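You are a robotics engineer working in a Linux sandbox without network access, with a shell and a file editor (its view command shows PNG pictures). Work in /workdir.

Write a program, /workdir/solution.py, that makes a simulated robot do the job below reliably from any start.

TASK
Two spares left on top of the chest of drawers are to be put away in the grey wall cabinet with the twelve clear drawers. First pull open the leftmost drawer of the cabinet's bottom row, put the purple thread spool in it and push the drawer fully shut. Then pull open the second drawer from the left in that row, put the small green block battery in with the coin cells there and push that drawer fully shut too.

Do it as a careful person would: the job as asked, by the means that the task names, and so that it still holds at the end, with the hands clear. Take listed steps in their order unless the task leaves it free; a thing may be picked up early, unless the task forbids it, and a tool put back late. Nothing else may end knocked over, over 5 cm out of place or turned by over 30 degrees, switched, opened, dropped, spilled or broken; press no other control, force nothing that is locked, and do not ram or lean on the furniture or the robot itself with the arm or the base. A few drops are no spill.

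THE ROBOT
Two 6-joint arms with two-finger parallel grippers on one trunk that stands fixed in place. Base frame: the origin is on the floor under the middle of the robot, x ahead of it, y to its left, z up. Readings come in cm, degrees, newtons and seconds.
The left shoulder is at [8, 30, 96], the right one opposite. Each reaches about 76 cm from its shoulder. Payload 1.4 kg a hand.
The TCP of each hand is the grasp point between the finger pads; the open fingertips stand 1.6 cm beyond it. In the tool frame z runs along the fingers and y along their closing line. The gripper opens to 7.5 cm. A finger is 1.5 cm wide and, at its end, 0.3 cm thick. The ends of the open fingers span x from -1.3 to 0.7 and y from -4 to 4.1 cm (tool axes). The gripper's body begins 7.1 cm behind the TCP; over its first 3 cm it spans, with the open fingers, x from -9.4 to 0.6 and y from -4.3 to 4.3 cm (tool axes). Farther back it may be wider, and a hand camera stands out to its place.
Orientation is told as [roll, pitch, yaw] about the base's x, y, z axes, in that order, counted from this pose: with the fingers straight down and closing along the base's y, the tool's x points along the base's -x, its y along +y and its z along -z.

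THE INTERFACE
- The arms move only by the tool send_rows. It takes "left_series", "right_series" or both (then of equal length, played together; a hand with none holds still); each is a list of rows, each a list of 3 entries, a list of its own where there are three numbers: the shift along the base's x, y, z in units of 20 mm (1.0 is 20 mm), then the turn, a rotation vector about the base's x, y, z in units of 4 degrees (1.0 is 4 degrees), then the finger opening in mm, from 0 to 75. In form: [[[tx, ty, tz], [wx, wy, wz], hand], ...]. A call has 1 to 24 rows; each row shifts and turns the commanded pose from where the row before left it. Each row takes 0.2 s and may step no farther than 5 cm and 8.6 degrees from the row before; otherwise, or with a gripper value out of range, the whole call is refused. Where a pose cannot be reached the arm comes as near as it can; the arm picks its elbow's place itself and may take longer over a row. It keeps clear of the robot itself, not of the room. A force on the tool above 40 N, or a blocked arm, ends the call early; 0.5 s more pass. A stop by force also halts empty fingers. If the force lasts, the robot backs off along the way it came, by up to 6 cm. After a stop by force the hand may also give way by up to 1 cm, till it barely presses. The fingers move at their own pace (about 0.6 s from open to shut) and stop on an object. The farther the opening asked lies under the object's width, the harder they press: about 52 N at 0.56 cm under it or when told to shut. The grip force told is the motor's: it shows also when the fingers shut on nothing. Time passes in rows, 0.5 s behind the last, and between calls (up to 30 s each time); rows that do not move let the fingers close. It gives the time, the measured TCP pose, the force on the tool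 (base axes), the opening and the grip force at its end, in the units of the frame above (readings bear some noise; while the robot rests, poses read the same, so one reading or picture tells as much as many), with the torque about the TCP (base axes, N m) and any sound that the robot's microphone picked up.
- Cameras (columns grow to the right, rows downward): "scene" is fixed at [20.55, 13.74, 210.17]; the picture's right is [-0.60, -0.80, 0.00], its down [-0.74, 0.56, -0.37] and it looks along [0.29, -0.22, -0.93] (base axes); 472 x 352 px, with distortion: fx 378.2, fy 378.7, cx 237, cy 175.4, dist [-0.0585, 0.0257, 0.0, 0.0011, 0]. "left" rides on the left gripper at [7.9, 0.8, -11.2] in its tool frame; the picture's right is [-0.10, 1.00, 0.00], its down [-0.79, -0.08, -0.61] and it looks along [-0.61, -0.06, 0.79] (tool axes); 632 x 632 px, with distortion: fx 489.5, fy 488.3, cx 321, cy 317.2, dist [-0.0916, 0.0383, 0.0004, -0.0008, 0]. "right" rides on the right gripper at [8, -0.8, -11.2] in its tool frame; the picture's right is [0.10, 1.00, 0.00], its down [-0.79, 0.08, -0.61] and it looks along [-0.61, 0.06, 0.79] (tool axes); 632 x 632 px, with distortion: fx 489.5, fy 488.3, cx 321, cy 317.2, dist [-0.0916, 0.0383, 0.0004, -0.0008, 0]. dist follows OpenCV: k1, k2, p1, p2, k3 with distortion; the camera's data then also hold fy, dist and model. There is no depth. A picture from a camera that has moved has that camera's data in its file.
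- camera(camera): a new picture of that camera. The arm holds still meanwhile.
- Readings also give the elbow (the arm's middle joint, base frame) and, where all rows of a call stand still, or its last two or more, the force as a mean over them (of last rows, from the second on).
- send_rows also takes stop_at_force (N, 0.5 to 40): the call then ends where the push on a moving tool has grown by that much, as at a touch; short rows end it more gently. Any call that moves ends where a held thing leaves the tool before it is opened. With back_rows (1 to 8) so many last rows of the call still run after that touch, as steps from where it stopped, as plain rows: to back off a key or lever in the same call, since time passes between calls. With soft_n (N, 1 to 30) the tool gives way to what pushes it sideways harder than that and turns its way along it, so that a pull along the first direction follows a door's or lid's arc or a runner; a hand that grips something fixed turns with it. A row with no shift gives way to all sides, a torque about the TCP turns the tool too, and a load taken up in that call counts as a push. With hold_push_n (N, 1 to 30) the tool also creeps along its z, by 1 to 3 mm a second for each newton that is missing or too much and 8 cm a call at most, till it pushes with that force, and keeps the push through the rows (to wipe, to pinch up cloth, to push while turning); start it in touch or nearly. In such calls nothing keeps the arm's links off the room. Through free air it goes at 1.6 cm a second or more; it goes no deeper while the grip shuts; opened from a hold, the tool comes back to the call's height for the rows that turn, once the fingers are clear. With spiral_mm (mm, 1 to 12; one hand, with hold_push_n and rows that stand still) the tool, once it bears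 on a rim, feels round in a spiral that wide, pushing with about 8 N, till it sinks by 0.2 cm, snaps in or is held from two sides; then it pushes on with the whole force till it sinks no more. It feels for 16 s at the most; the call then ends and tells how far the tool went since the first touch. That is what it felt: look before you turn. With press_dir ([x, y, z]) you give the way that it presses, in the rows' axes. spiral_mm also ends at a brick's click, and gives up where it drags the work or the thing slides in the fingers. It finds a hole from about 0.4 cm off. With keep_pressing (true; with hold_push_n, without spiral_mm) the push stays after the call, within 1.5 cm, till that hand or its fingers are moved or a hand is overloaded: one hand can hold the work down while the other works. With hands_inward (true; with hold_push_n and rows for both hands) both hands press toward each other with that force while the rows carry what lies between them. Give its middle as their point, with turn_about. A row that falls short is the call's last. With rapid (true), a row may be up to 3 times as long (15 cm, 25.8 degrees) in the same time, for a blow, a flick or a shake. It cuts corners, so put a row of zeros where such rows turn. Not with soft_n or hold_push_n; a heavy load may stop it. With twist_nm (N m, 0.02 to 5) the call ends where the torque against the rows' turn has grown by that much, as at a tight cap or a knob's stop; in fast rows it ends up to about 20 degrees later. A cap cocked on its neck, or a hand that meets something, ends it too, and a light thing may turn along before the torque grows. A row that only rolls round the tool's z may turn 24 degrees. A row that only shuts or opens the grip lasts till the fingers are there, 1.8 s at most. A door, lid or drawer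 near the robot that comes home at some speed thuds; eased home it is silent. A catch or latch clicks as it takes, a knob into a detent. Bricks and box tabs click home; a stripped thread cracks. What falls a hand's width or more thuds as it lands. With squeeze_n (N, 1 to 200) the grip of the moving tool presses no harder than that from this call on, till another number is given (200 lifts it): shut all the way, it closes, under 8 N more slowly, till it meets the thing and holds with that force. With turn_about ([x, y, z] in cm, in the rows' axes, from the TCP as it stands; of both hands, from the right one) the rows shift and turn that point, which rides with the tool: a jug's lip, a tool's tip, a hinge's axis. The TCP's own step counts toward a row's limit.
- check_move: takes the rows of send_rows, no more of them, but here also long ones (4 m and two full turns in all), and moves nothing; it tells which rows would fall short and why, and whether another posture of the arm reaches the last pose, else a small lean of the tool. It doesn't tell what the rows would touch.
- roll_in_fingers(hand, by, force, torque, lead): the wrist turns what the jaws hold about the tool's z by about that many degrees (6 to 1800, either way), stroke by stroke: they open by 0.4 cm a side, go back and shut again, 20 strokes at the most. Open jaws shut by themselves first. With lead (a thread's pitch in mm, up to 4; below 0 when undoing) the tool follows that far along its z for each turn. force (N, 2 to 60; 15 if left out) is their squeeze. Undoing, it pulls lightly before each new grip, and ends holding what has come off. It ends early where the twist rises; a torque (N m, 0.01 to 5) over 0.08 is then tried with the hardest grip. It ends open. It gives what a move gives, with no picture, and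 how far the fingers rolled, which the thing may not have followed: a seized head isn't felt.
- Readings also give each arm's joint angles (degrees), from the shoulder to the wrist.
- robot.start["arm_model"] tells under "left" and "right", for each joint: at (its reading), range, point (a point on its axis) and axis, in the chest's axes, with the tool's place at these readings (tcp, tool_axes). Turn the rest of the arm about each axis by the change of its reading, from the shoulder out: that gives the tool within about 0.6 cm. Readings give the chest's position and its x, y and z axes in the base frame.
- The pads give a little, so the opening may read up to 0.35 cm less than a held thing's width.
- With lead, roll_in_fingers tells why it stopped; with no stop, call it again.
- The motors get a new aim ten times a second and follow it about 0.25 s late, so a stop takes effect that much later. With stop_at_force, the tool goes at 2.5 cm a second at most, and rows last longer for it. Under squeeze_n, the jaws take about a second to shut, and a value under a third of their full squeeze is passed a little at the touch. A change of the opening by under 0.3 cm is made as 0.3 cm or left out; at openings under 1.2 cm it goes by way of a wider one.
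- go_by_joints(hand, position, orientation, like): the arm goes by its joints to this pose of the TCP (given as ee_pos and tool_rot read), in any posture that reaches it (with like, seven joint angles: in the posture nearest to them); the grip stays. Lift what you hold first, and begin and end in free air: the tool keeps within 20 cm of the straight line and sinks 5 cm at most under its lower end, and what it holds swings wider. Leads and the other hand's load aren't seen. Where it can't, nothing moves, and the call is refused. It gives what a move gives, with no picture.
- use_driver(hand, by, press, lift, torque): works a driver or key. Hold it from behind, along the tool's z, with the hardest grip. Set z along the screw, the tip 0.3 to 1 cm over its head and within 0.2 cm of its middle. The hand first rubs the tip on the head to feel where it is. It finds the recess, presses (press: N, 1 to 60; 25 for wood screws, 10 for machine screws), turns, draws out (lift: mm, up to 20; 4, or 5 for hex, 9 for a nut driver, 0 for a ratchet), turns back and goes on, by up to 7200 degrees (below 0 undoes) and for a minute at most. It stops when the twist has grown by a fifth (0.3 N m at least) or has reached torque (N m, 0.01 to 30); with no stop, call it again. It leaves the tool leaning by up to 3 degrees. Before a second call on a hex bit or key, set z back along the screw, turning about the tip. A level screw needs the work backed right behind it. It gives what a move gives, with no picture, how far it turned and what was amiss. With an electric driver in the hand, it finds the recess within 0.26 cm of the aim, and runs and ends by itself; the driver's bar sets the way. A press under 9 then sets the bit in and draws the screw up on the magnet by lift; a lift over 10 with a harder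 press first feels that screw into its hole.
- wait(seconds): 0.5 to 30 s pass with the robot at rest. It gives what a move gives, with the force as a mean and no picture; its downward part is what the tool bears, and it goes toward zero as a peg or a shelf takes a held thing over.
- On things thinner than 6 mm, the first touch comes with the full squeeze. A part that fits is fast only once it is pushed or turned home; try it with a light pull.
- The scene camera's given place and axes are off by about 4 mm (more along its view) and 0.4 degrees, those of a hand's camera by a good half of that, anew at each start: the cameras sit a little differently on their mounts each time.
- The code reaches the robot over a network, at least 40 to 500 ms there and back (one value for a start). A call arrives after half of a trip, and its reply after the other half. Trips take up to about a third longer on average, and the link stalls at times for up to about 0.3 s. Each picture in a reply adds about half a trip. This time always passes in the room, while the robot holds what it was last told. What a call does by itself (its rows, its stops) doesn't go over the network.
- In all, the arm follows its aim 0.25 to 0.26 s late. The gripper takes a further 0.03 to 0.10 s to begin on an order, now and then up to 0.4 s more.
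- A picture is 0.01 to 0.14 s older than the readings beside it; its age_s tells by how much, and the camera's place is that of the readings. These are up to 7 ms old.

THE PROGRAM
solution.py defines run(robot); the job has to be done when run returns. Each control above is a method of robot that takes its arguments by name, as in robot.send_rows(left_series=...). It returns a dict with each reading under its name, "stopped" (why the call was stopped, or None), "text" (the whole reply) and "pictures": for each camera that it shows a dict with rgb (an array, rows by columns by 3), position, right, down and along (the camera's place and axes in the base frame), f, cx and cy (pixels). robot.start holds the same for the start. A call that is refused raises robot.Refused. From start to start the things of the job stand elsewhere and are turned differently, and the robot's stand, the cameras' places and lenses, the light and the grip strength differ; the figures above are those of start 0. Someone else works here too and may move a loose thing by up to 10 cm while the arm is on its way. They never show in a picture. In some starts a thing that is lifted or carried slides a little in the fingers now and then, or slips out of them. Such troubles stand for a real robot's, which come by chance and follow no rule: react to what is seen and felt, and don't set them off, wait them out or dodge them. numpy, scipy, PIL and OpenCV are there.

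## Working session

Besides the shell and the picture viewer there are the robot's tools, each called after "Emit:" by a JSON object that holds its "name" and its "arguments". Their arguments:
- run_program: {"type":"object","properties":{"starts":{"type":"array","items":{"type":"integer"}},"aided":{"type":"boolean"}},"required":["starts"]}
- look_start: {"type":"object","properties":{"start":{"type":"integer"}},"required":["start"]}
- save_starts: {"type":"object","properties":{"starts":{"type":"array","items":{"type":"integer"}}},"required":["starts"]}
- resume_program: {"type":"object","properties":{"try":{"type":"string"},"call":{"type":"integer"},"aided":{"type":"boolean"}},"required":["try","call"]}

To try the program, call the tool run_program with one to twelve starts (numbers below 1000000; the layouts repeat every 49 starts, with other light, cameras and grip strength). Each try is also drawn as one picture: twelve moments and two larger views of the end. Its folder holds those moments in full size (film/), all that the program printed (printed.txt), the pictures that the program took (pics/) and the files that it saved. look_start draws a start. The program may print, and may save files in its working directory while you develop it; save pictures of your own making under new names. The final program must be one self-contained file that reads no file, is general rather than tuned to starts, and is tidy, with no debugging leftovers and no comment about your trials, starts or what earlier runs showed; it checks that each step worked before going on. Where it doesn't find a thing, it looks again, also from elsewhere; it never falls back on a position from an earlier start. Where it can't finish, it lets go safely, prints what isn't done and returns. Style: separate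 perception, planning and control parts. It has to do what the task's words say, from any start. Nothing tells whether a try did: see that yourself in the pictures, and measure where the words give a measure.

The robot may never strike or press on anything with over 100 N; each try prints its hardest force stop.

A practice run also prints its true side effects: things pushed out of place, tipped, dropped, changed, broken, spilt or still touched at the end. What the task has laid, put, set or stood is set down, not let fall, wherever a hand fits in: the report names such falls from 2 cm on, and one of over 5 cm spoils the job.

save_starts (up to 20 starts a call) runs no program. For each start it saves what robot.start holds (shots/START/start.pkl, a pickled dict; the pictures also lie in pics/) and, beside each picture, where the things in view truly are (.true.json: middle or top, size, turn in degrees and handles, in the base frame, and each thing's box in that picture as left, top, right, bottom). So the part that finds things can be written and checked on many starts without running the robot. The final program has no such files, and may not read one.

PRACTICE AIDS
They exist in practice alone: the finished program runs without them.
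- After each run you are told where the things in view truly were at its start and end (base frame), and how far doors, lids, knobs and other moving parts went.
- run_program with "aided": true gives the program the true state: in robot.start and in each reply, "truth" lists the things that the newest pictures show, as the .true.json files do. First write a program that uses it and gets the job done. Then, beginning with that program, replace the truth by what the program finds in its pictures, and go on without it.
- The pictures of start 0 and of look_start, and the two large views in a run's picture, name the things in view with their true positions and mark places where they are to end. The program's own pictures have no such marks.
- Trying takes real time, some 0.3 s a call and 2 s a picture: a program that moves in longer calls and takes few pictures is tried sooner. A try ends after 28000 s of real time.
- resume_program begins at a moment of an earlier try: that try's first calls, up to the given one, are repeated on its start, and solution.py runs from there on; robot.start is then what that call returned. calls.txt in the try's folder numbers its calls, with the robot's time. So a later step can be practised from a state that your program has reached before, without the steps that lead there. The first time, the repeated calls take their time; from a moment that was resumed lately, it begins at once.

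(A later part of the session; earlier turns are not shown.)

View /workdir/dev/m0.png

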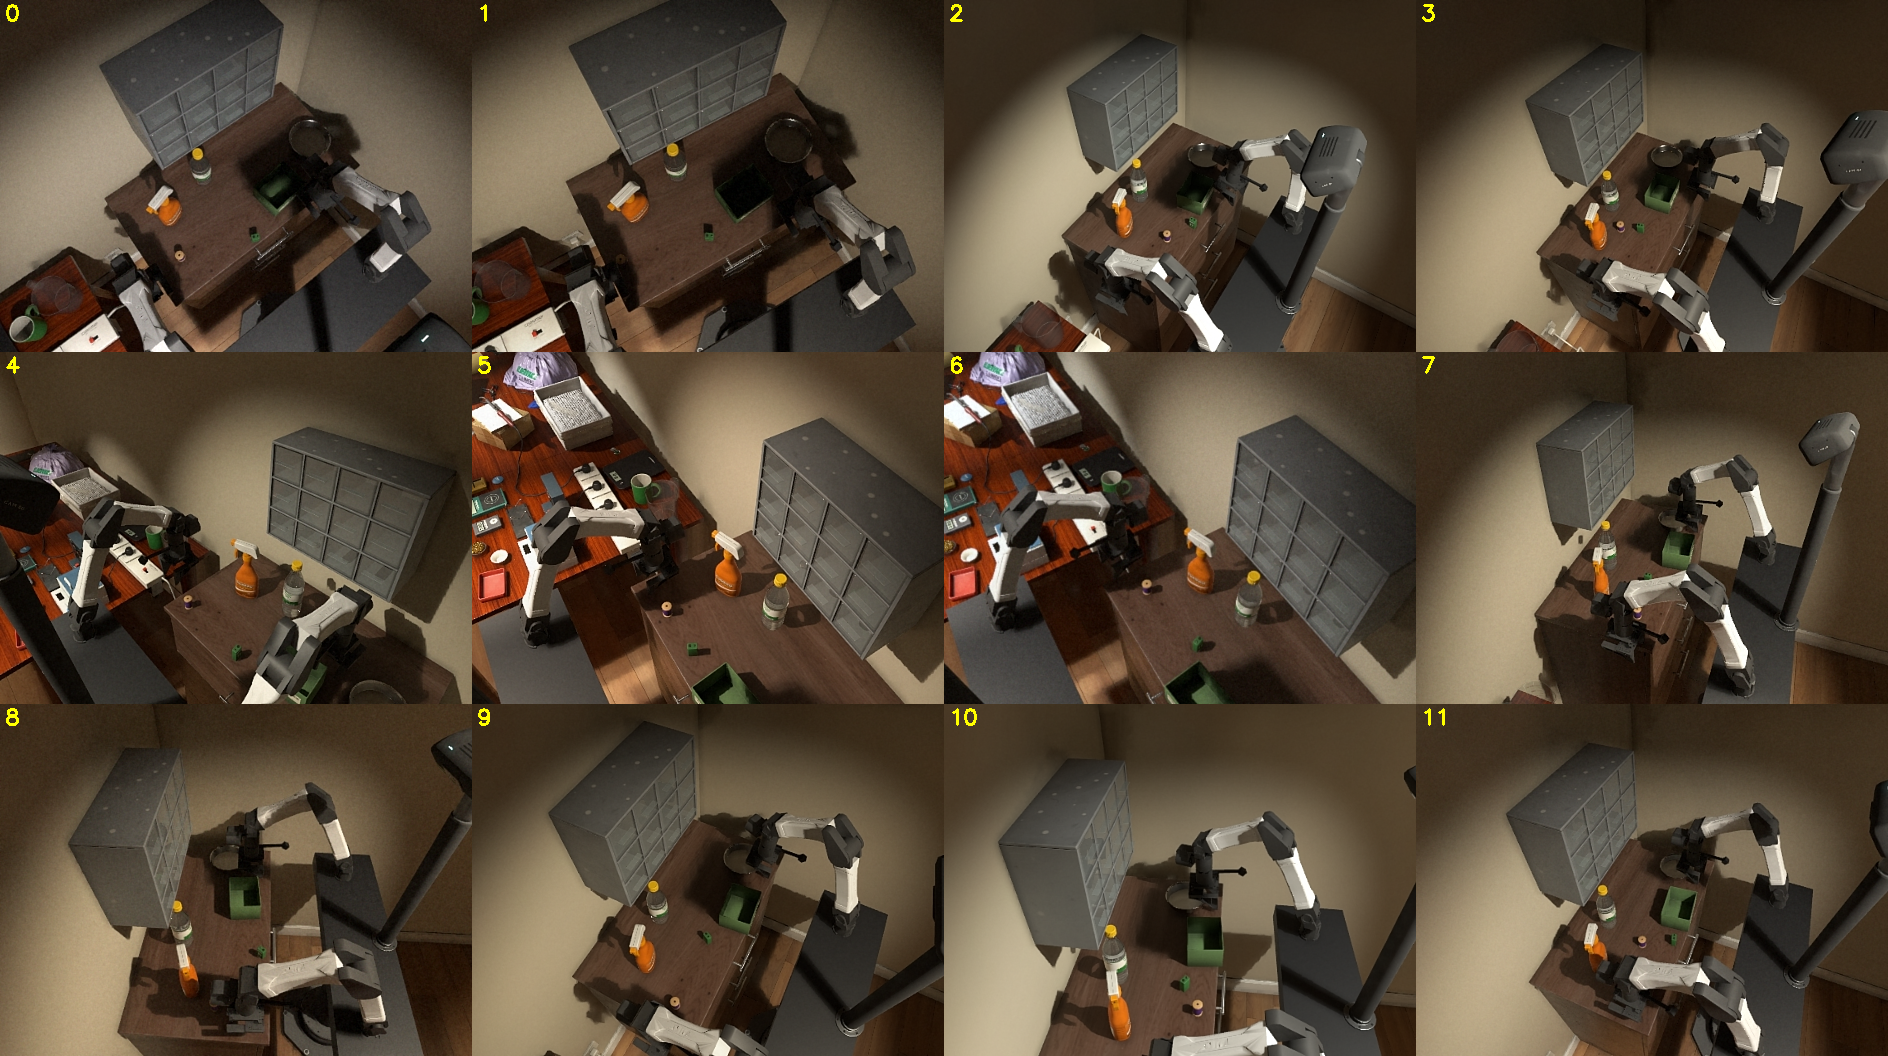

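```bash
cd /workdir; python3 - <<'E'
import pickle,cv2,numpy as np,json
st=pickle.load(open(f'/workdir/shots/4/start.pkl','rb'))
im=st['pictures']['scene']['rgb'][...,::-1]
cv2.imwrite('dev/z.png',cv2.resize(im,None,fx=3.5,fy=3.5,interpolation=cv2.INTER_CUBIC))
seen=set()
for s in range(40):
    T=json.load(open(f'shots/{s}/pics/000_scene.true.json'))['things']
    for t in T:
        if t['name'] not in seen and ('cabinet' in t['name']):
            seen.add(t['name']);print(s,t)
for s in range(40):
    T=json.load(open(f'shots/{s}/pics/000_scene.true.json'))['things']
    d={t['name']:t for t in T}
    h=np.array(d['bottom left parts cabinet drawer']['handles'][0]); h[2]=0
    print(s,[(n[:5],(np.array(d[n]['centre'])-h).round(1).tolist(),d[n].get('yaw')) for n in ['thread spool','block battery','water bottle','flux remover bottle','used battery box','steel parts dish'] if n in d])
E
```

```text
0 {'name': 'bottom left parts cabinet drawer', 'centre': [72.3, 1.6, 117.0], 'handles': [[64.0, 1.6, 118.6]], 'moves': 'slides', 'axis': [-1.0, 0.0, 0.0], 'now': 0.0, 'shut_open': [0.0, 12.5], 'box': [158, 136, 190, 166]}
0 {'name': 'bottom second parts cabinet drawer', 'centre': [72.3, -8.1, 117.0], 'handles': [[64.0, -8.1, 118.6]], 'moves': 'slides', 'axis': [-1.0, 0.0, 0.0], 'now': 0.0, 'shut_open': [0.0, 12.5], 'box': [189, 116, 218, 147]}
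4 {'name': 'bottom second parts cabinet drawer inside', 'top': [67.4, -13.1, 114.2], 'size': [8.3, 14.5], 'yaw': -90.0}
4 {'name': 'bottom right parts cabinet drawer', 'centre': [67.3, -32.5, 117.0], 'handles': [[59.0, -32.5, 118.6]], 'moves': 'slides', 'axis': [-1.0, 0.0, 0.0], 'now': 0.0, 'shut_open': [0.0, 12.5], 'box': [355, 203, 397, 245]}
14 {'name': 'bottom third parts cabinet drawer', 'centre': [67.3, -22.8, 117.0], 'handles': [[59.0, -22.8, 118.6]], 'moves': 'slides', 'axis': [-1.0, 0.0, 0.0], 'now': 0.0, 'shut_open': [0.0, 12.5], 'box': [191, 121, 209, 157]}
14 {'name': 'middle right parts cabinet drawer', 'centre': [67.3, -32.5, 126.7], 'handles': [[59.0, -32.5, 128.4]], 'moves': 'slides', 'axis': [-1.0, 0.0, 0.0], 'now': 0.0, 'shut_open': [0.0, 12.5], 'box': [206, 77, 223, 115]}
14 {'name': 'middle third parts cabinet drawer', 'centre': [67.3, -22.8, 126.7], 'handles': [[59.0, -22.8, 128.4]], 'moves': 'slides', 'axis': [-1.0, 0.0, 0.0], 'now': 0.0, 'shut_open': [0.0, 12.5], 'box': [188, 94, 207, 134]}
18 {'name': 'bottom left parts cabinet drawer inside', 'top': [72.4, 11.6, 114.2], 'size': [8.3, 14.5], 'yaw': -90.0}
0 [('threa', [-16.4, 15.2, 88.1], -54.0), ('block', [-26.3, -7.7, 88.4], 68.0), ('water', [1.8, -6.6, 96.6], -90.0), ('flux ', [-3.2, 10.4, 97.2], -70.0), ('used ', [-18.2, -24.1, 90.0], -84.0), ('steel', [-10.2, -45.1, 88.1], -90.0)]
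1 [('threa', [-14.3, 20.2, 88.1], -178.0), ('block', [-20.8, -5.3, 88.4], 54.0), ('water', [1.8, -6.6, 96.6], -90.0), ('flux ', [-3.2, 10.4, 97.2], -70.0), ('used ', [-14.9, -20.6, 90.0], -84.0), ('steel', [-6.9, -41.6, 88.1], -90.0)]
2 [('threa', [-19.2, 4.7, 88.1], 179.0), ('block', [-24.3, -5.9, 88.4], 178.0), ('water', [1.8, -6.6, 96.6], -90.0), ('flux ', [-3.2, 10.4, 97.2], -70.0), ('used ', [-18.2, -18.3, 90.0], -84.0), ('steel', [-10.2, -39.3, 88.1], -90.0)]
3 [('threa', [-7.4, 1.3, 88.1], -109.0), ('block', [-14.8, -1.8, 88.4], 16.0), ('water', [1.8, -6.6, 96.6], -90.0), ('flux ', [-3.2, 10.4, 97.2], -70.0), ('used ', [-15.2, -20.6, 90.0], -84.0), ('steel', [-7.2, -41.6, 88.1], -90.0)]
4 [('threa', [-21.9, 19.0, 88.1], -40.0), ('block', [-23.6, -6.4, 88.4], 6.0), ('water', [1.8, -6.6, 96.6], -90.0), ('flux ', [-3.2, 10.4, 97.2], -70.0), ('used ', [-18.2, -22.8, 90.0], -84.0), ('steel', [-10.2, -43.8, 88.1], -90.0)]
5 [('threa', [-22.7, 11.2, 88.1], 8.0), ('block', [-22.6, -3.3, 88.4], 152.0), ('water', [1.8, -6.5, 96.6], -90.0), ('flux ', [-3.2, 10.5, 97.2], -70.0), ('used ', [-22.8, -20.5, 90.0], -84.0), ('steel', [-14.8, -41.5, 88.1], -90.0)]
6 [('threa', [-17.6, 16.0, 88.1], -125.0), ('block', [-14.7, -7.1, 88.4], 18.0), ('water', [1.8, -6.6, 96.6], -90.0), ('flux ', [-3.2, 10.4, 97.2], -70.0), ('used ', [-23.2, -20.6, 90.0], -84.0), ('steel', [-15.2, -41.6, 88.1], -89.0)]
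7 [('threa', [-18.6, 14.0, 88.1], 29.0), ('block', [-16.4, -2.8, 88.4], -2.0), ('water', [1.8, -6.6, 96.6], -90.0), ('flux ', [-3.2, 10.4, 97.2], -70.0), ('used ', [-23.3, -20.6, 90.0], -84.0), ('steel', [-15.3, -41.6, 88.1], -91.0)]
8 [('threa', [-11.3, 15.7, 88.1], -151.0), ('block', [-25.1, -2.9, 88.4], 141.0), ('water', [1.8, -6.6, 96.6], -90.0), ('flux ', [-3.2, 10.4, 97.2], -70.0), ('used ', [-18.2, -24.2, 90.0], -84.0), ('steel', [-10.2, -45.2, 88.1], -90.0)]
9 [('threa', [-18.3, 17.8, 88.1], -87.0), ('block', [-17.3, -6.1, 88.4], -26.0), ('water', [1.8, -6.6, 96.6], -90.0), ('flux ', [-3.2, 10.4, 97.2], -70.0), ('used ', [-22.9, -20.6, 90.0], -84.0), ('steel', [-14.9, -41.6, 88.1], -90.0)]
10 [('threa', [-23.1, 2.5, 88.1], 103.0), ('block', [-18.7, -5.1, 88.4], 56.0), ('water', [1.8, -6.6, 96.6], -90.0), ('flux ', [-3.2, 10.4, 97.2], -70.0), ('used ', [-23.2, -20.6, 90.0], -84.0), ('steel', [-15.1, -41.6, 88.1], -90.0)]
11 [('threa', [-14.0, -2.7, 88.1], 11.0), ('block', [-24.4, -7.9, 88.4], 105.0), ('water', [1.8, -6.6, 96.6], -90.0), ('flux ', [-3.2, 10.4, 97.2], -70.0), ('used ', [-21.9, -20.6, 90.0], -84.0), ('steel', [-13.7, -42.0, 88.1], -81.0)]
12 [('threa', [-13.2, -2.7, 88.1], -36.0), ('block', [-18.3, -6.7, 88.4], 52.0), ('water', [1.8, -6.6, 96.6], -90.0), ('flux ', [-3.2, 10.4, 97.2], -70.0), ('used ', [-22.5, -20.6, 90.0], -84.0), ('steel', [-14.5, -41.6, 88.1], -90.0)]
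13 [('threa', [-19.4, 1.1, 88.1], -112.0), ('block', [-14.5, -8.1, 88.4], -108.0), ('water', [1.8, -6.6, 96.6], -90.0), ('flux ', [-3.2, 10.4, 97.2], -70.0), ('used ', [-21.3, -20.6, 90.0], -84.0), ('steel', [-13.3, -41.6, 88.1], -90.0)]
14 [('threa', [-14.6, 15.8, 88.1], -78.0), ('block', [-20.1, -6.4, 88.4], 15.0), ('water', [1.8, -6.6, 96.6], -90.0), ('flux ', [-3.2, 10.4, 97.2], -70.0), ('used ', [-23.6, -20.6, 90.0], -84.0), ('steel', [-15.6, -41.6, 88.1], -90.0)]
15 [('threa', [-15.1, 8.1, 88.1], -7.0), ('block', [-25.1, -3.9, 88.4], 12.0), ('water', [1.8, -6.6, 96.6], -90.0), ('flux ', [-3.2, 10.4, 97.2], -70.0), ('used ', [-15.0, -20.6, 90.0], -84.0), ('steel', [-7.0, -41.6, 88.1], -90.0)]
16 [('threa', [-16.0, 16.8, 88.1], -51.0), ('block', [-22.9, -4.6, 88.4], -11.0), ('water', [1.8, -6.5, 96.6], -90.0), ('flux ', [-3.2, 10.5, 97.2], -70.0), ('used ', [-14.8, -20.5, 90.0], -84.0), ('steel', [-6.8, -41.5, 88.1], -90.0)]
17 [('threa', [-21.9, 12.4, 88.1], 160.0), ('block', [-17.4, -8.0, 88.4], 175.0), ('water', [1.8, -6.6, 96.6], -90.0), ('flux ', [-3.2, 10.4, 97.2], -70.0), ('used ', [-14.7, -20.6, 90.0], -84.0), ('steel', [-6.7, -41.6, 88.1], -90.0)]
18 [('threa', [-15.4, 6.4, 88.1], 98.0), ('block', [-26.0, -4.7, 88.4], -158.0), ('water', [1.8, -6.6, 96.6], -90.0), ('flux ', [-3.2, 10.4, 97.2], -70.0), ('used ', [-18.2, -23.6, 90.0], -84.0), ('steel', [-10.2, -44.6, 88.1], -90.0)]
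19 [('threa', [-15.4, 9.0, 88.1], -122.0), ('block', [-27.3, -2.6, 88.4], -97.0), ('water', [1.8, -6.6, 96.6], -90.0), ('flux ', [-3.2, 10.4, 97.2], -70.0), ('used ', [-18.2, -24.1, 90.0], -84.0), ('steel', [-10.2, -45.1, 88.1], -90.0)]
20 [('threa', [-18.3, 21.6, 88.1], -137.0), ('block', [-19.3, -2.8, 88.4], -86.0), ('water', [1.8, -6.6, 96.6], -90.0), ('flux ', [-3.2, 10.4, 97.2], -70.0), ('used ', [-15.2, -20.6, 90.0], -84.0), ('steel', [-7.2, -41.6, 88.1], -90.0)]
21 [('threa', [-21.9, -0.6, 88.1], 100.0), ('block', [-27.2, -2.9, 88.4], -117.0), ('water', [1.8, -6.6, 96.6], -90.0), ('flux ', [-3.2, 10.4, 97.2], -70.0), ('used ', [-18.2, -17.7, 90.0], -84.0), ('steel', [-10.2, -38.7, 88.1], -90.0)]
22 [('threa', [-20.2, 10.5, 88.1], 157.0), ('block', [-17.7, -2.1, 88.4], -82.0), ('water', [1.8, -6.6, 96.6], -90.0), ('flux ', [-3.2, 10.4, 97.2], -70.0), ('used ', [-14.6, -20.6, 90.0], -84.0), ('steel', [-6.6, -41.6, 88.1], -90.0)]
23 [('threa', [-13.4, 16.3, 88.1], -4.0), ('block', [-23.5, -6.3, 88.4], -62.0), ('water', [1.8, -6.6, 96.6], -90.0), ('flux ', [-3.2, 10.4, 97.2], -70.0), ('used ', [-20.6, -20.6, 90.0], -84.0), ('steel', [-12.6, -41.6, 88.1], -90.0)]
24 [('threa', [-16.4, 10.9, 88.1], 153.0), ('block', [-14.4, -4.9, 88.4], 21.0), ('water', [1.8, -6.6, 96.6], -90.0), ('flux ', [-3.2, 10.4, 97.2], -70.0), ('used ', [-18.2, -23.7, 90.0], -84.0), ('steel', [-10.2, -44.7, 88.1], -90.0)]
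25 [('threa', [-18.3, -3.4, 88.1], 129.0), ('block', [-23.6, -3.5, 88.4], -137.0), ('water', [1.8, -6.6, 96.6], -90.0), ('flux ', [-3.2, 10.4, 97.2], -70.0), ('used ', [-23.2, -20.6, 90.0], -84.0), ('steel', [-15.2, -41.7, 88.1], -88.0)]
26 [('threa', [-7.2, -4.1, 88.1], 156.0), ('block', [-23.9, -6.6, 88.4], 33.0), ('water', [1.8, -6.6, 96.6], -90.0), ('flux ', [-3.2, 10.4, 97.2], -70.0), ('used ', [-14.7, -20.6, 90.0], -84.0), ('steel', [-6.7, -41.6, 88.1], -90.0)]
27 [('threa', [-16.3, 5.9, 88.1], 9.0), ('block', [-25.9, -2.6, 88.4], -22.0), ('water', [1.8, -6.6, 96.6], -90.0), ('flux ', [-3.2, 10.4, 97.2], -70.0), ('used ', [-15.5, -20.6, 90.0], -84.0), ('steel', [-7.5, -41.6, 88.1], -90.0)]
28 [('threa', [-14.8, 13.1, 88.1], -99.0), ('block', [-16.1, -3.5, 88.4], 1.0), ('water', [1.8, -6.5, 96.6], -90.0), ('flux ', [-3.2, 10.5, 97.2], -70.0), ('used ', [-22.8, -20.5, 90.0], -84.0), ('steel', [-14.8, -41.5, 88.1], -90.0)]
29 [('threa', [-16.1, -4.4, 88.1], 147.0), ('block', [-26.7, -4.5, 88.4], 33.0), ('water', [1.8, -6.6, 96.6], -90.0), ('flux ', [-3.2, 10.4, 97.2], -70.0), ('used ', [-23.1, -20.6, 90.0], -84.0), ('steel', [-15.1, -41.6, 88.1], -90.0)]
30 [('threa', [-6.6, -1.6, 88.1], -33.0), ('block', [-18.5, -3.2, 88.4], -40.0), ('water', [1.8, -6.6, 96.6], -90.0), ('flux ', [-3.2, 10.4, 97.2], -70.0), ('used ', [-15.0, -20.6, 90.0], -84.0), ('steel', [-7.0, -41.6, 88.1], -90.0)]
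31 [('threa', [-26.0, 5.1, 88.1], 1.0), ('block', [-17.4, -5.3, 88.4], -30.0), ('water', [1.8, -6.6, 96.6], -90.0), ('flux ', [-3.2, 10.4, 97.2], -70.0), ('used ', [-22.8, -20.6, 90.0], -84.0), ('steel', [-14.8, -41.6, 88.1], -90.0)]
32 [('threa', [-26.8, 7.0, 88.1], 109.0), ('block', [-16.4, -1.7, 88.4], -102.0), ('water', [1.8, -6.6, 96.6], -90.0), ('flux ', [-3.2, 10.4, 97.2], -70.0), ('used ', [-21.5, -20.6, 90.0], -84.0), ('steel', [-13.5, -41.6, 88.1], -90.0)]
33 [('threa', [-12.7, 10.2, 88.1], 71.0), ('block', [-22.7, -6.2, 88.4], -40.0), ('water', [1.8, -6.6, 96.6], -90.0), ('flux ', [-3.2, 10.4, 97.2], -70.0), ('used ', [-23.5, -20.6, 90.0], -84.0), ('steel', [-15.5, -41.6, 88.1], -90.0)]
34 [('threa', [-19.1, 4.2, 88.1], 105.0), ('block', [-23.7, -5.9, 88.4], -143.0), ('water', [1.8, -6.6, 96.6], -90.0), ('flux ', [-3.2, 10.4, 97.2], -70.0), ('used ', [-16.7, -20.6, 90.0], -84.0), ('steel', [-8.7, -41.6, 88.1], -90.0)]
35 [('threa', [-5.6, 1.1, 88.1], -130.0), ('block', [-17.6, -3.3, 88.4], -133.0), ('water', [1.8, -6.5, 96.6], -90.0), ('flux ', [-3.2, 10.5, 97.2], -70.0), ('used ', [-15.2, -20.5, 90.0], -84.0), ('steel', [-7.2, -41.5, 88.1], -90.0)]
36 [('threa', [-26.2, 16.6, 88.1], 171.0), ('block', [-21.6, -6.1, 88.4], 162.0), ('water', [1.8, -6.6, 96.6], -90.0), ('flux ', [-3.2, 10.4, 97.2], -70.0), ('used ', [-18.2, -22.2, 90.0], -84.0), ('steel', [-10.2, -43.2, 88.1], -90.0)]
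37 [('threa', [-13.0, 5.0, 88.1], 61.0), ('block', [-26.9, -7.8, 88.4], -93.0), ('water', [1.8, -6.6, 96.6], -90.0), ('flux ', [-3.2, 10.4, 97.2], -70.0), ('used ', [-15.3, -20.6, 90.0], -84.0), ('steel', [-7.3, -41.6, 88.1], -90.0)]
38 [('threa', [-27.0, 11.5, 88.1], -1.0), ('block', [-25.3, -7.9, 88.4], 117.0), ('water', [1.8, -6.6, 96.6], -90.0), ('flux ', [-3.2, 10.4, 97.2], -70.0), ('used ', [-23.5, -20.6, 90.0], -84.0), ('steel', [-15.5, -41.6, 88.1], -90.0)]
39 [('threa', [-22.4, 13.0, 88.1], 176.0), ('block', [-19.5, -2.1, 88.4], -179.0), ('water', [1.8, -6.6, 96.6], -90.0), ('flux ', [-3.2, 10.4, 97.2], -70.0), ('used ', [-18.2, -22.3, 90.0], -84.0), ('steel', [-10.2, -43.3, 88.1], -90.0)]
```

View /workdir/dev/z.png

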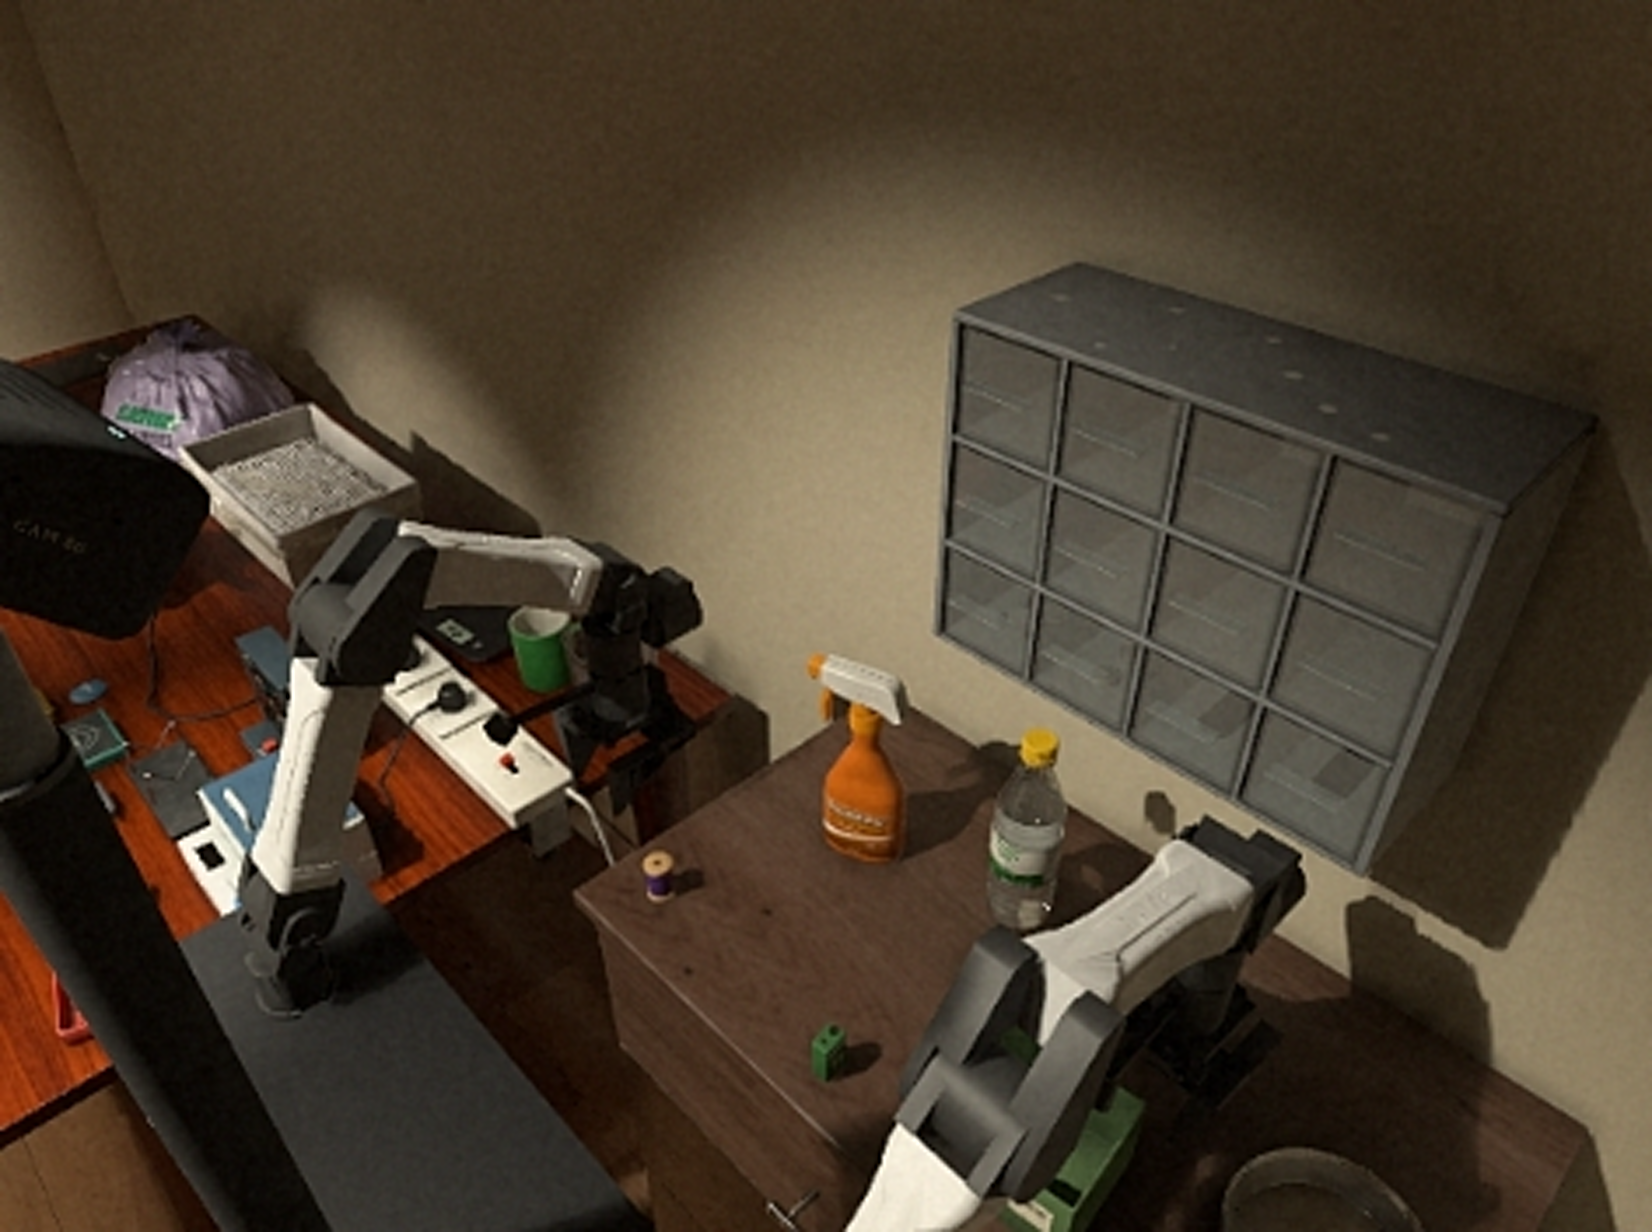

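View /workdir/dev/m1.png

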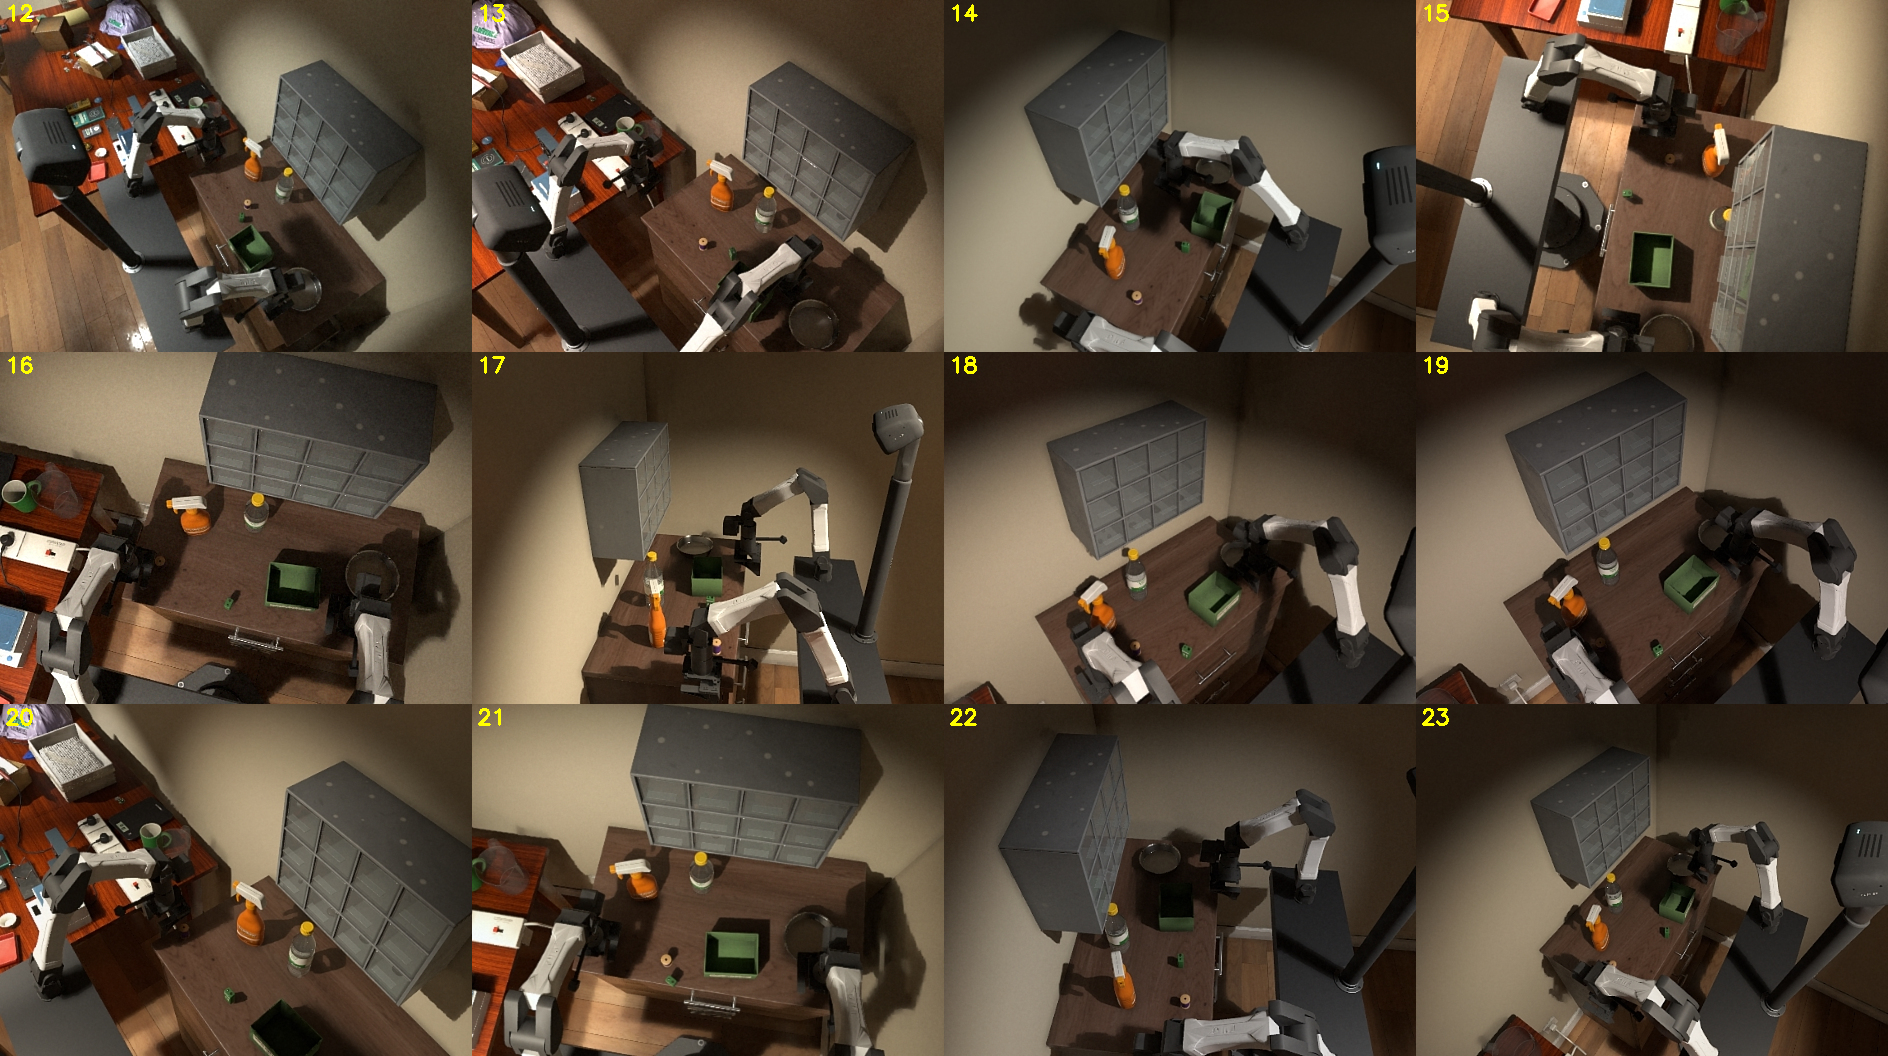

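```bash
cd /workdir; cat > dev/lib0.py <<'E'
import numpy as np, cv2, pickle
from scipy.spatial.transform import Rotation as Rot
R0=np.diag([-1.,1.,-1.])
def rpy2R(a): return Rot.from_euler('xyz',a,degrees=True).as_matrix()@R0
def R2rpy(R): return Rot.from_matrix(R@R0).as_euler('xyz',degrees=True)
def aim(dip,yaw=0,roll=0):
    "fingers point dip degrees under the level, heading yaw, rolled about themselves"
    return (Rot.from_euler('z',yaw,degrees=True)*Rot.from_euler('y',dip-90,degrees=True)).as_matrix()@R0@Rot.from_euler('z',roll,degrees=True).as_matrix()
class X:
    def __init__(s,robot):
        s.r=robot; s.last=robot.start; s.log=[]
        s.cmd={h:(np.array(s.last[h+'_ee_pos']),rpy2R(s.last[h+'_tool_rot'])) for h in('left','right')}
        s.gap={'left':75,'right':75}
    def show(s,h,tag=''):
        r=s.last; p,R=s.cmd[h]
        e=Rot.from_matrix(rpy2R(r[h+'_tool_rot'])@R.T).as_rotvec(degrees=True)
        print(tag,h,'t',r['t'],'pos',r[h+'_ee_pos'],'err',(r[h+'_ee_pos']-p).round(2),e.round(1),'F',r[h+'_ft_force'],'gap',r[h+'_finger_gap'],r[h+'_grasp_force'],'q',r[h+'_joint angles'],r['stopped'],list(r.get('pictures',{})))
    def go(s,h,p=None,R=None,gap=None,step=2.5,turn=6,hold=0,tag='',**kw):
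        p0,Ra=s.cmd[h]
        p=p0 if p is None else np.array(p,float); R=Ra if R is None else R
        if gap is not None: s.gap[h]=gap
        w=Rot.from_matrix(R@Ra.T).as_rotvec(degrees=True)
        n=int(max(1,np.ceil(np.linalg.norm(p-p0)/step),np.ceil(np.linalg.norm(w)/turn)))
        rows=[[((p-p0)/n/2).tolist(),(w/n/4).tolist(),s.gap[h]]]*n+[[[0,0,0],[0,0,0],s.gap[h]]]*hold
        for i in range(0,len(rows),24):
            s.last=s.r.send_rows(**{h+'_series':rows[i:i+24]},**kw)
            if s.last['stopped']: print(s.last['text']); break
        s.cmd[h]=(p,R); s.show(h,tag); return s.last
    def pic(s,c,tag=''):
        r=s.r.camera(camera=c); s.log.append((tag,c,r)); print('pic',len(s.log)-1,c,tag); return r
    def save(s): pickle.dump(s.log,open('log.pkl','wb'))
E
cat > dev/e1.py <<'E'
def run(robot):
    x=X(robot)
    x.go('left',[36,30,108],aim(60))
    print(x.last['text'])
    x.go('left',[40,8,116],aim(20,-10)); r=x.pic('left'); print(r['text']); x.pic('scene')
    x.go('left',[50,2,120],aim(30,-10)); x.pic('left')
    x.go('left',[57,1.6,121],aim(35,0)); x.pic('left')
    x.go('left',[57,1.6,124],aim(25,0)); x.pic('left')
    x.go('left',[52,1.6,118.6],aim(0,0)); x.pic('left')
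    x.go('left',[52,1.6,118.6],aim(0,0,90)); x.pic('left'); x.pic('scene')
    x.go('left',[58,1.6,118.6],aim(0,0,90)); x.pic('left')
    x.go('left',[52,1.6,118.6],aim(0,0,0))
    x.go('left',[52,1.6,118.6],aim(0,0,-90)); x.pic('left'); x.pic('scene')
    x.go('left',[58,1.6,118.6],aim(0,0,-90)); x.pic('left')
    x.go('left',[58,1.6,118.6],aim(0,0,-90),gap=0,hold=4); x.pic('left')
    x.go('right',[28,-30,108],aim(60))
    x.go('right',[42,-22,114],aim(20,50)); x.pic('right')
    x.save()
E
cat dev/lib0.py dev/e1.py > solution.py
```

```text
(no output)
```

Emit:
{"name": "run_program", "arguments": {"starts": [0], "aided": true}}

```text
start 0: the program ran to its end; ended at 39 s after 28 calls; force stops 0; side effects: none; picture: runs/004_start0/film.png
truly, at the start (base frame, cm): bottom left parts cabinet drawer middle [72.3, 1.6, 117.0], slid to 0.0 (shut 0.0, open 12.5); thread spool middle [47.6, 16.8, 88.1], turned -54.0 degrees; bottom second parts cabinet drawer middle [72.3, -8.1, 117.0], slid to 0.0 (shut 0.0, open 12.5); block battery middle [37.7, -6.1, 88.4], turned 68.0 degrees; used battery box middle [45.8, -22.5, 90.0], turned -84.0 degrees; steel parts dish middle [53.8, -43.5, 88.1], turned -90.0 degrees; socket block switch middle [44.5, 55.5, 78.8], slid to 0.0 (shut 0.0, open 1.2); flux remover bottle middle [60.8, 12.0, 97.2], turned -70.0 degrees; top chest drawer middle [51.4, -13.0, 69.1], slid to 0.0 (shut 0.0, open 34.3); measuring jug middle [63.0, 57.0, 82.2], turned 30.0 degrees; water bottle middle [65.8, -5.0, 96.6], turned -90.0 degrees
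truly, at the end (base frame, cm): bottom left parts cabinet drawer middle [72.3, 1.6, 117.0], slid to 0.0 (shut 0.0, open 12.5); thread spool middle [47.6, 16.8, 88.1], turned -54.0 degrees; bottom second parts cabinet drawer middle [72.3, -8.1, 117.0], slid to 0.0 (shut 0.0, open 12.5); block battery middle [37.7, -6.1, 88.4], turned 68.0 degrees; valve cap middle [69.5, 3.0, 114.8], turned -90.0 degrees; valve cap middle [69.5, 0.0, 114.8], turned -90.0 degrees; lid middle [65.8, -5.0, 107.0], turned -90.0 degrees; flux remover bottle trigger middle [59.8, 14.9, 104.0], turned to -0.0 degrees (shut 0.0, open 20.0); new coin cell middle [69.4, -8.4, 114.4], turned -90.0 degrees; valve cap middle [73.0, 3.0, 114.8], turned -90.0 degrees; valve cap middle [73.0, 0.0, 114.8], turned -90.0 degrees; middle left parts cabinet drawer middle [72.3, 1.6, 126.7], slid to 0.0 (shut 0.0, open 12.5); used battery box middle [45.8, -22.5, 90.0], turned -84.0 degrees; middle second parts cabinet drawer middle [72.3, -8.1, 126.7], slid to 0.0 (shut 0.0, open 12.5); flux remover bottle middle [60.8, 12.0, 97.2], turned -70.0 degrees; water bottle middle [65.8, -5.0, 96.6], turned -90.0 degrees
truly, parts that move: bottom left parts cabinet drawer slides from 0 (shut) to 125 (open) mm: 0 at the start, 0 to 0 on the way, 0 at the end; bottom second parts cabinet drawer slides from 0 (shut) to 125 (open) mm: 0 at the start, 0 to 0 on the way, 0 at the end; socket block switch slides from 0 (shut) to 12 (open) mm: 0 at the start, 0 to 0 on the way, 0 at the end; top chest drawer slides from 0 (shut) to 343 (open) mm: 0 at the start, 0 to 0 on the way, 0 at the end; middle left parts cabinet drawer slides from 0 (shut) to 125 (open) mm: 0 at the start, 0 to 0 on the way, 0 at the end; middle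 second parts cabinet drawer slides from 0 (shut) to 125 (open) mm: 0 at the start, 0 to 0 on the way, 0 at the end; top left parts cabinet drawer slides from 0 (shut) to 125 (open) mm: 0 at the start, 0 to 0 on the way, 0 at the end; bottom third parts cabinet drawer slides from 0 (shut) to 125 (open) mm: 0 at the start, 0 to 0 on the way, 0 at the end
 122.1]
left joints allow a turn about the tool's z of: [120.0, -120.0]
chest position: [0.01, -0.0, 96.0]
chest axes: [[1.0, 0.0, 0.0], [0.0, 1.0, 0.0], [0.0, 0.0, 1.0]]
 left t 5.1 pos [39.8, 8.26, 116.34] err [-0.2   0.26  0.34] [-0.7  0.1 -0.1] F [0.2, -0.2, 2.6] gap 7.5 0.0 q [43.8, -11.7, 0.0, 98.7, 26.5, 121.2, 13.4] None []
pic 0 left 
taken
pic 1 scene 
 left t 7.8 pos [49.5, 2.3, 120.22] err [-0.5   0.3   0.22] [-0.1 -1.  -0.2] F [-5.0, 3.5, -5.1] gap 7.5 0.1 q [39.2, 33.0, 0.0, 25.4, 63.9, 115.1, 15.0] None []
pic 2 left 
 left t 9.3 pos [49.82, 2.27, 119.8] err [-7.18  0.67 -1.2 ] [-0.3 -5.5 -9.8] F [1.5, -1.2, 0.9] gap 7.5 0.1 q [39.0, 34.7, 0.0, 23.1, 65.1, 115.2, 15.3] None []
pic 3 left 
 left t 10.9 pos [50.06, 2.3, 122.31] err [-6.94  0.7  -1.69] [ 1.2 -4.5 -9.4] F [2.5, -0.5, 2.0] gap 7.5 0.0 q [40.4, 23.8, 0.0, 43.1, 46.9, 119.3, 10.5] None []
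pic 4 left 
 left t 13.2 pos [45.22, 2.11, 117.08] err [-6.78  0.51 -1.52] [ 5.5 -4.5 -8.5] F [4.3, -4.0, 2.5] gap 7.5 0.1 q [49.0, -0.5, 0.0, 110.7, -25.5, 130.2, -9.3] None []
pic 5 left 
 left t 17.4 pos [44.9, 2.5, 117.39] err [-7.1   0.9  -1.21] [ 4.4  8.  -5. ] F [-4.8, 8.5, -3.9] gap 7.5 0.1 q [54.1, 7.0, 0.0, 99.4, -4.0, 138.6, -84.7] None []
pic 6 left 
pic 7 scene 
 left t 19.7 pos [50.6, 2.48, 117.6] err [-7.4   0.88 -1.  ] [ 4.4  7.8 -4.9] F [-6.0, 4.4, -3.1] gap 7.5 0.1 q [47.7, 15.0, 0.0, 90.0, -4.1, 132.5, -86.7] None []
pic 8 left 
 left t 24.0 pos [45.19, 2.13, 117.06] err [-6.81  0.53 -1.54] [ 6.  -4.7 -8. ] F [4.0, -4.4, 1.8] gap 7.5 0.1 q [49.2, -0.4, 0.0, 110.8, -26.1, 130.7, -10.0] None []
 left t 27.8 pos [44.92, 2.46, 117.78] err [-7.08  0.86 -0.82] [ 5.  -8.5  4.9] F [-0.9, -0.4, -2.2] gap 7.5 0.1 q [47.9, 0.3, 0.0, 123.4, -47.8, 141.7, 74.2] None []
pic 9 left 
pic 10 scene 
 left t 30.1 pos [50.57, 2.57, 117.66] err [-7.43  0.97 -0.94] [ 5.  -8.4  5.1] F [-6.3, 3.8, -2.0] gap 7.5 0.1 q [41.3, 8.5, 0.0, 114.2, -45.0, 135.5, 76.5] None []
pic 11 left 
 left t 32.9 pos [50.65, 2.53, 117.46] err [-7.35  0.93 -1.14] [ 5.2 -8.3  5.2] F [-3.7, 0.8, -0.3] gap 0.0 36.7 q [41.3, 8.7, 0.0, 114.1, -45.0, 135.5, 76.4] None []
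pic 12 left 
 right t 35.8 pos [27.9, -30.07, 107.75] err [-0.1  -0.07 -0.25] [ 0.1  0.4 -0.3] F [-0.7, 0.8, -2.9] gap 7.5 0.1 q [-0.3, -24.5, 0.0, 102.9, 72.0, 89.9, 0.0] None []
 right t 38.8 pos [41.68, -21.89, 113.79] err [-0.32  0.11 -0.21] [ 0.   1.1 -0.4] F [-2.0, 1.9, -1.2] gap 7.5 0.1 q [-5.6, -12.7, 0.0, 102.4, 33.9, 39.6, -26.3] None []
pic 13 right
```

```bash
cd /workdir/runs/004_start0; ls . pics; head -40 printed.txt; head -12 calls.txt | cut -c1-300; python3 - <<'E'
import pickle,cv2,numpy as np
L=pickle.load(open('log.pkl','rb'))
ims=[L[i][2]['pictures'][L[i][1]]['rgb'][::-1,::-1,::-1] for i in (0,2,4,5,8,13)]
cv2.imwrite('/workdir/dev/z.png',np.vstack([np.hstack(ims[:3]),np.hstack(ims[3:])]))
print(L[0][2].keys())
E
```

```text
.:
calls.txt
film
film.png
log.pkl
pics
printed.txt
solution.py

pics:
000_left.json
000_left.png
000_right.json
000_right.png
000_scene.json
000_scene.png
004_left.json
004_left.png
005_scene.json
005_scene.png
007_left.json
007_left.png
009_left.json
009_left.png
012_left.json
012_left.png
014_left.json
014_left.png
017_left.json
017_left.png
018_scene.json
018_scene.png
020_left.json
020_left.png
024_left.json
024_left.png
025_scene.json
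025_scene.png
027_left.json
027_left.png
029_left.json
029_left.png
033_right.json
033_right.png
 left t 2.3 pos [36.12, 30.05, 107.72] err [ 0.12  0.05 -0.28] [0.3 0.5 0.1] F [-3.0, 0.6, -4.5] gap 7.5 0.1 q [0.1, -7.8, 0.0, 91.5, 66.8, 90.4, 0.0] None []
t: 2.3
left_ee_pos: [36.12, 30.05, 107.72]
left_tool_rot: [0.4, -29.5, -0.1]
left_ft_force: [-3.0, 0.6, -4.5]
left_torque: [0.01, -0.12, -0.07]
left_finger_gap: 7.5
left_grasp_force: 0.1
left_joint angles: [0.1, -7.8, 0.0, 91.5, 66.8, 90.4, 0.0]
left_elbow: [4.4, 30.02, 122.19]
right_ee_pos: [30.7, -30.19, 88.45]
right_tool_rot: [-0.2, -0.3, 0.1]
right_ft_force: [-0.6, -1.2, -1.6]
right_torque: [0.01, 0.0, -0.03]
right_finger_gap: 7.5
right_grasp_force: 0.0
right_joint angles: [-0.3, 8.0, 0.0, 118.3, 53.5, 90.2, -0.3]
right_elbow: [11.7, -30.0, 122.1]
left joints allow a turn about the tool's z of: [120.0, -120.0]
chest position: [0.01, -0.0, 96.0]
chest axes: [[1.0, 0.0, 0.0], [0.0, 1.0, 0.0], [0.0, 0.0, 1.0]]
 left t 5.1 pos [39.8, 8.26, 116.34] err [-0.2   0.26  0.34] [-0.7  0.1 -0.1] F [0.2, -0.2, 2.6] gap 7.5 0.0 q [43.8, -11.7, 0.0, 98.7, 26.5, 121.2, 13.4] None []
pic 0 left 
taken
pic 1 scene 
 left t 7.8 pos [49.5, 2.3, 120.22] err [-0.5   0.3   0.22] [-0.1 -1.  -0.2] F [-5.0, 3.5, -5.1] gap 7.5 0.1 q [39.2, 33.0, 0.0, 25.4, 63.9, 115.1, 15.0] None []
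pic 2 left 
 left t 9.3 pos [49.82, 2.27, 119.8] err [-7.18  0.67 -1.2 ] [-0.3 -5.5 -9.8] F [1.5, -1.2, 0.9] gap 7.5 0.1 q [39.0, 34.7, 0.0, 23.1, 65.1, 115.2, 15.3] None []
pic 3 left 
 left t 10.9 pos [50.06, 2.3, 122.31] err [-6.94  0.7  -1.69] [ 1.2 -4.5 -9.4] F [2.5, -0.5, 2.0] gap 7.5 0.0 q [40.4, 23.8, 0.0, 43.1, 46.9, 119.3, 10.5] None []
pic 4 left 
 left t 13.2 pos [45.22, 2.11, 117.08] err [-6.78  0.51 -1.52] [ 5.5 -4.5 -8.5] F [4.3, -4.0, 2.5] gap 7.5 0.1 q [49.0, -0.5, 0.0, 110.7, -25.5, 130.2, -9.3] None []
pic 5 left 
 left t 17.4 pos [44.9, 2.5, 117.39] err [-7.1   0.9  -1.21] [ 4.4  8.  -5. ] F [-4.8, 8.5, -3.9] gap 7.5 0.1 q [54.1, 7.0, 0.0, 99.4, -4.0, 138.6, -84.7] None []
pic 6 left 
pic 7 scene 
 left t 19.7 pos [50.6, 2.48, 117.6] err [-7.4   0.88 -1.  ] [ 4.4  7.8 -4.9] F [-6.0, 4.4, -3.1] gap 7.5 0.1 q [47.7, 15.0, 0.0, 90.0, -4.1, 132.5, -86.7] None []
pic 8 left 
 left t 24.0 pos [45.19, 2.13, 117.06] err [-6.81  0.53 -1.54] [ 6.  -4.7 -8. ] F [4.0, -4.4, 1.8] gap 7.5 0.1 q [49.2, -0.4, 0.0, 110.8, -26.1, 130.7, -10.0] None []
 left t 27.8 pos [44.92, 2.46, 117.78] err [-7.08  0.86 -0.82] [ 5.  -8.5  4.9] F [-0.9, -0.4, -2.2] gap 7.5 0.1 q [47.9, 0.3, 0.0, 123.4, -47.8, 141.7, 74.2] None []
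1 2.3 s send_rows
2 5.1 s send_rows
3 5.4 s camera
4 5.8 s camera
5 7.8 s send_rows
6 8.1 s camera
7 9.3 s send_rows
8 9.6 s camera
9 10.9 s send_rows
10 11.2 s camera
11 13.2 s send_rows
12 13.5 s camera
dict_keys(['stopped', 'text', 'taken', 'truth', 'pictures'])
```

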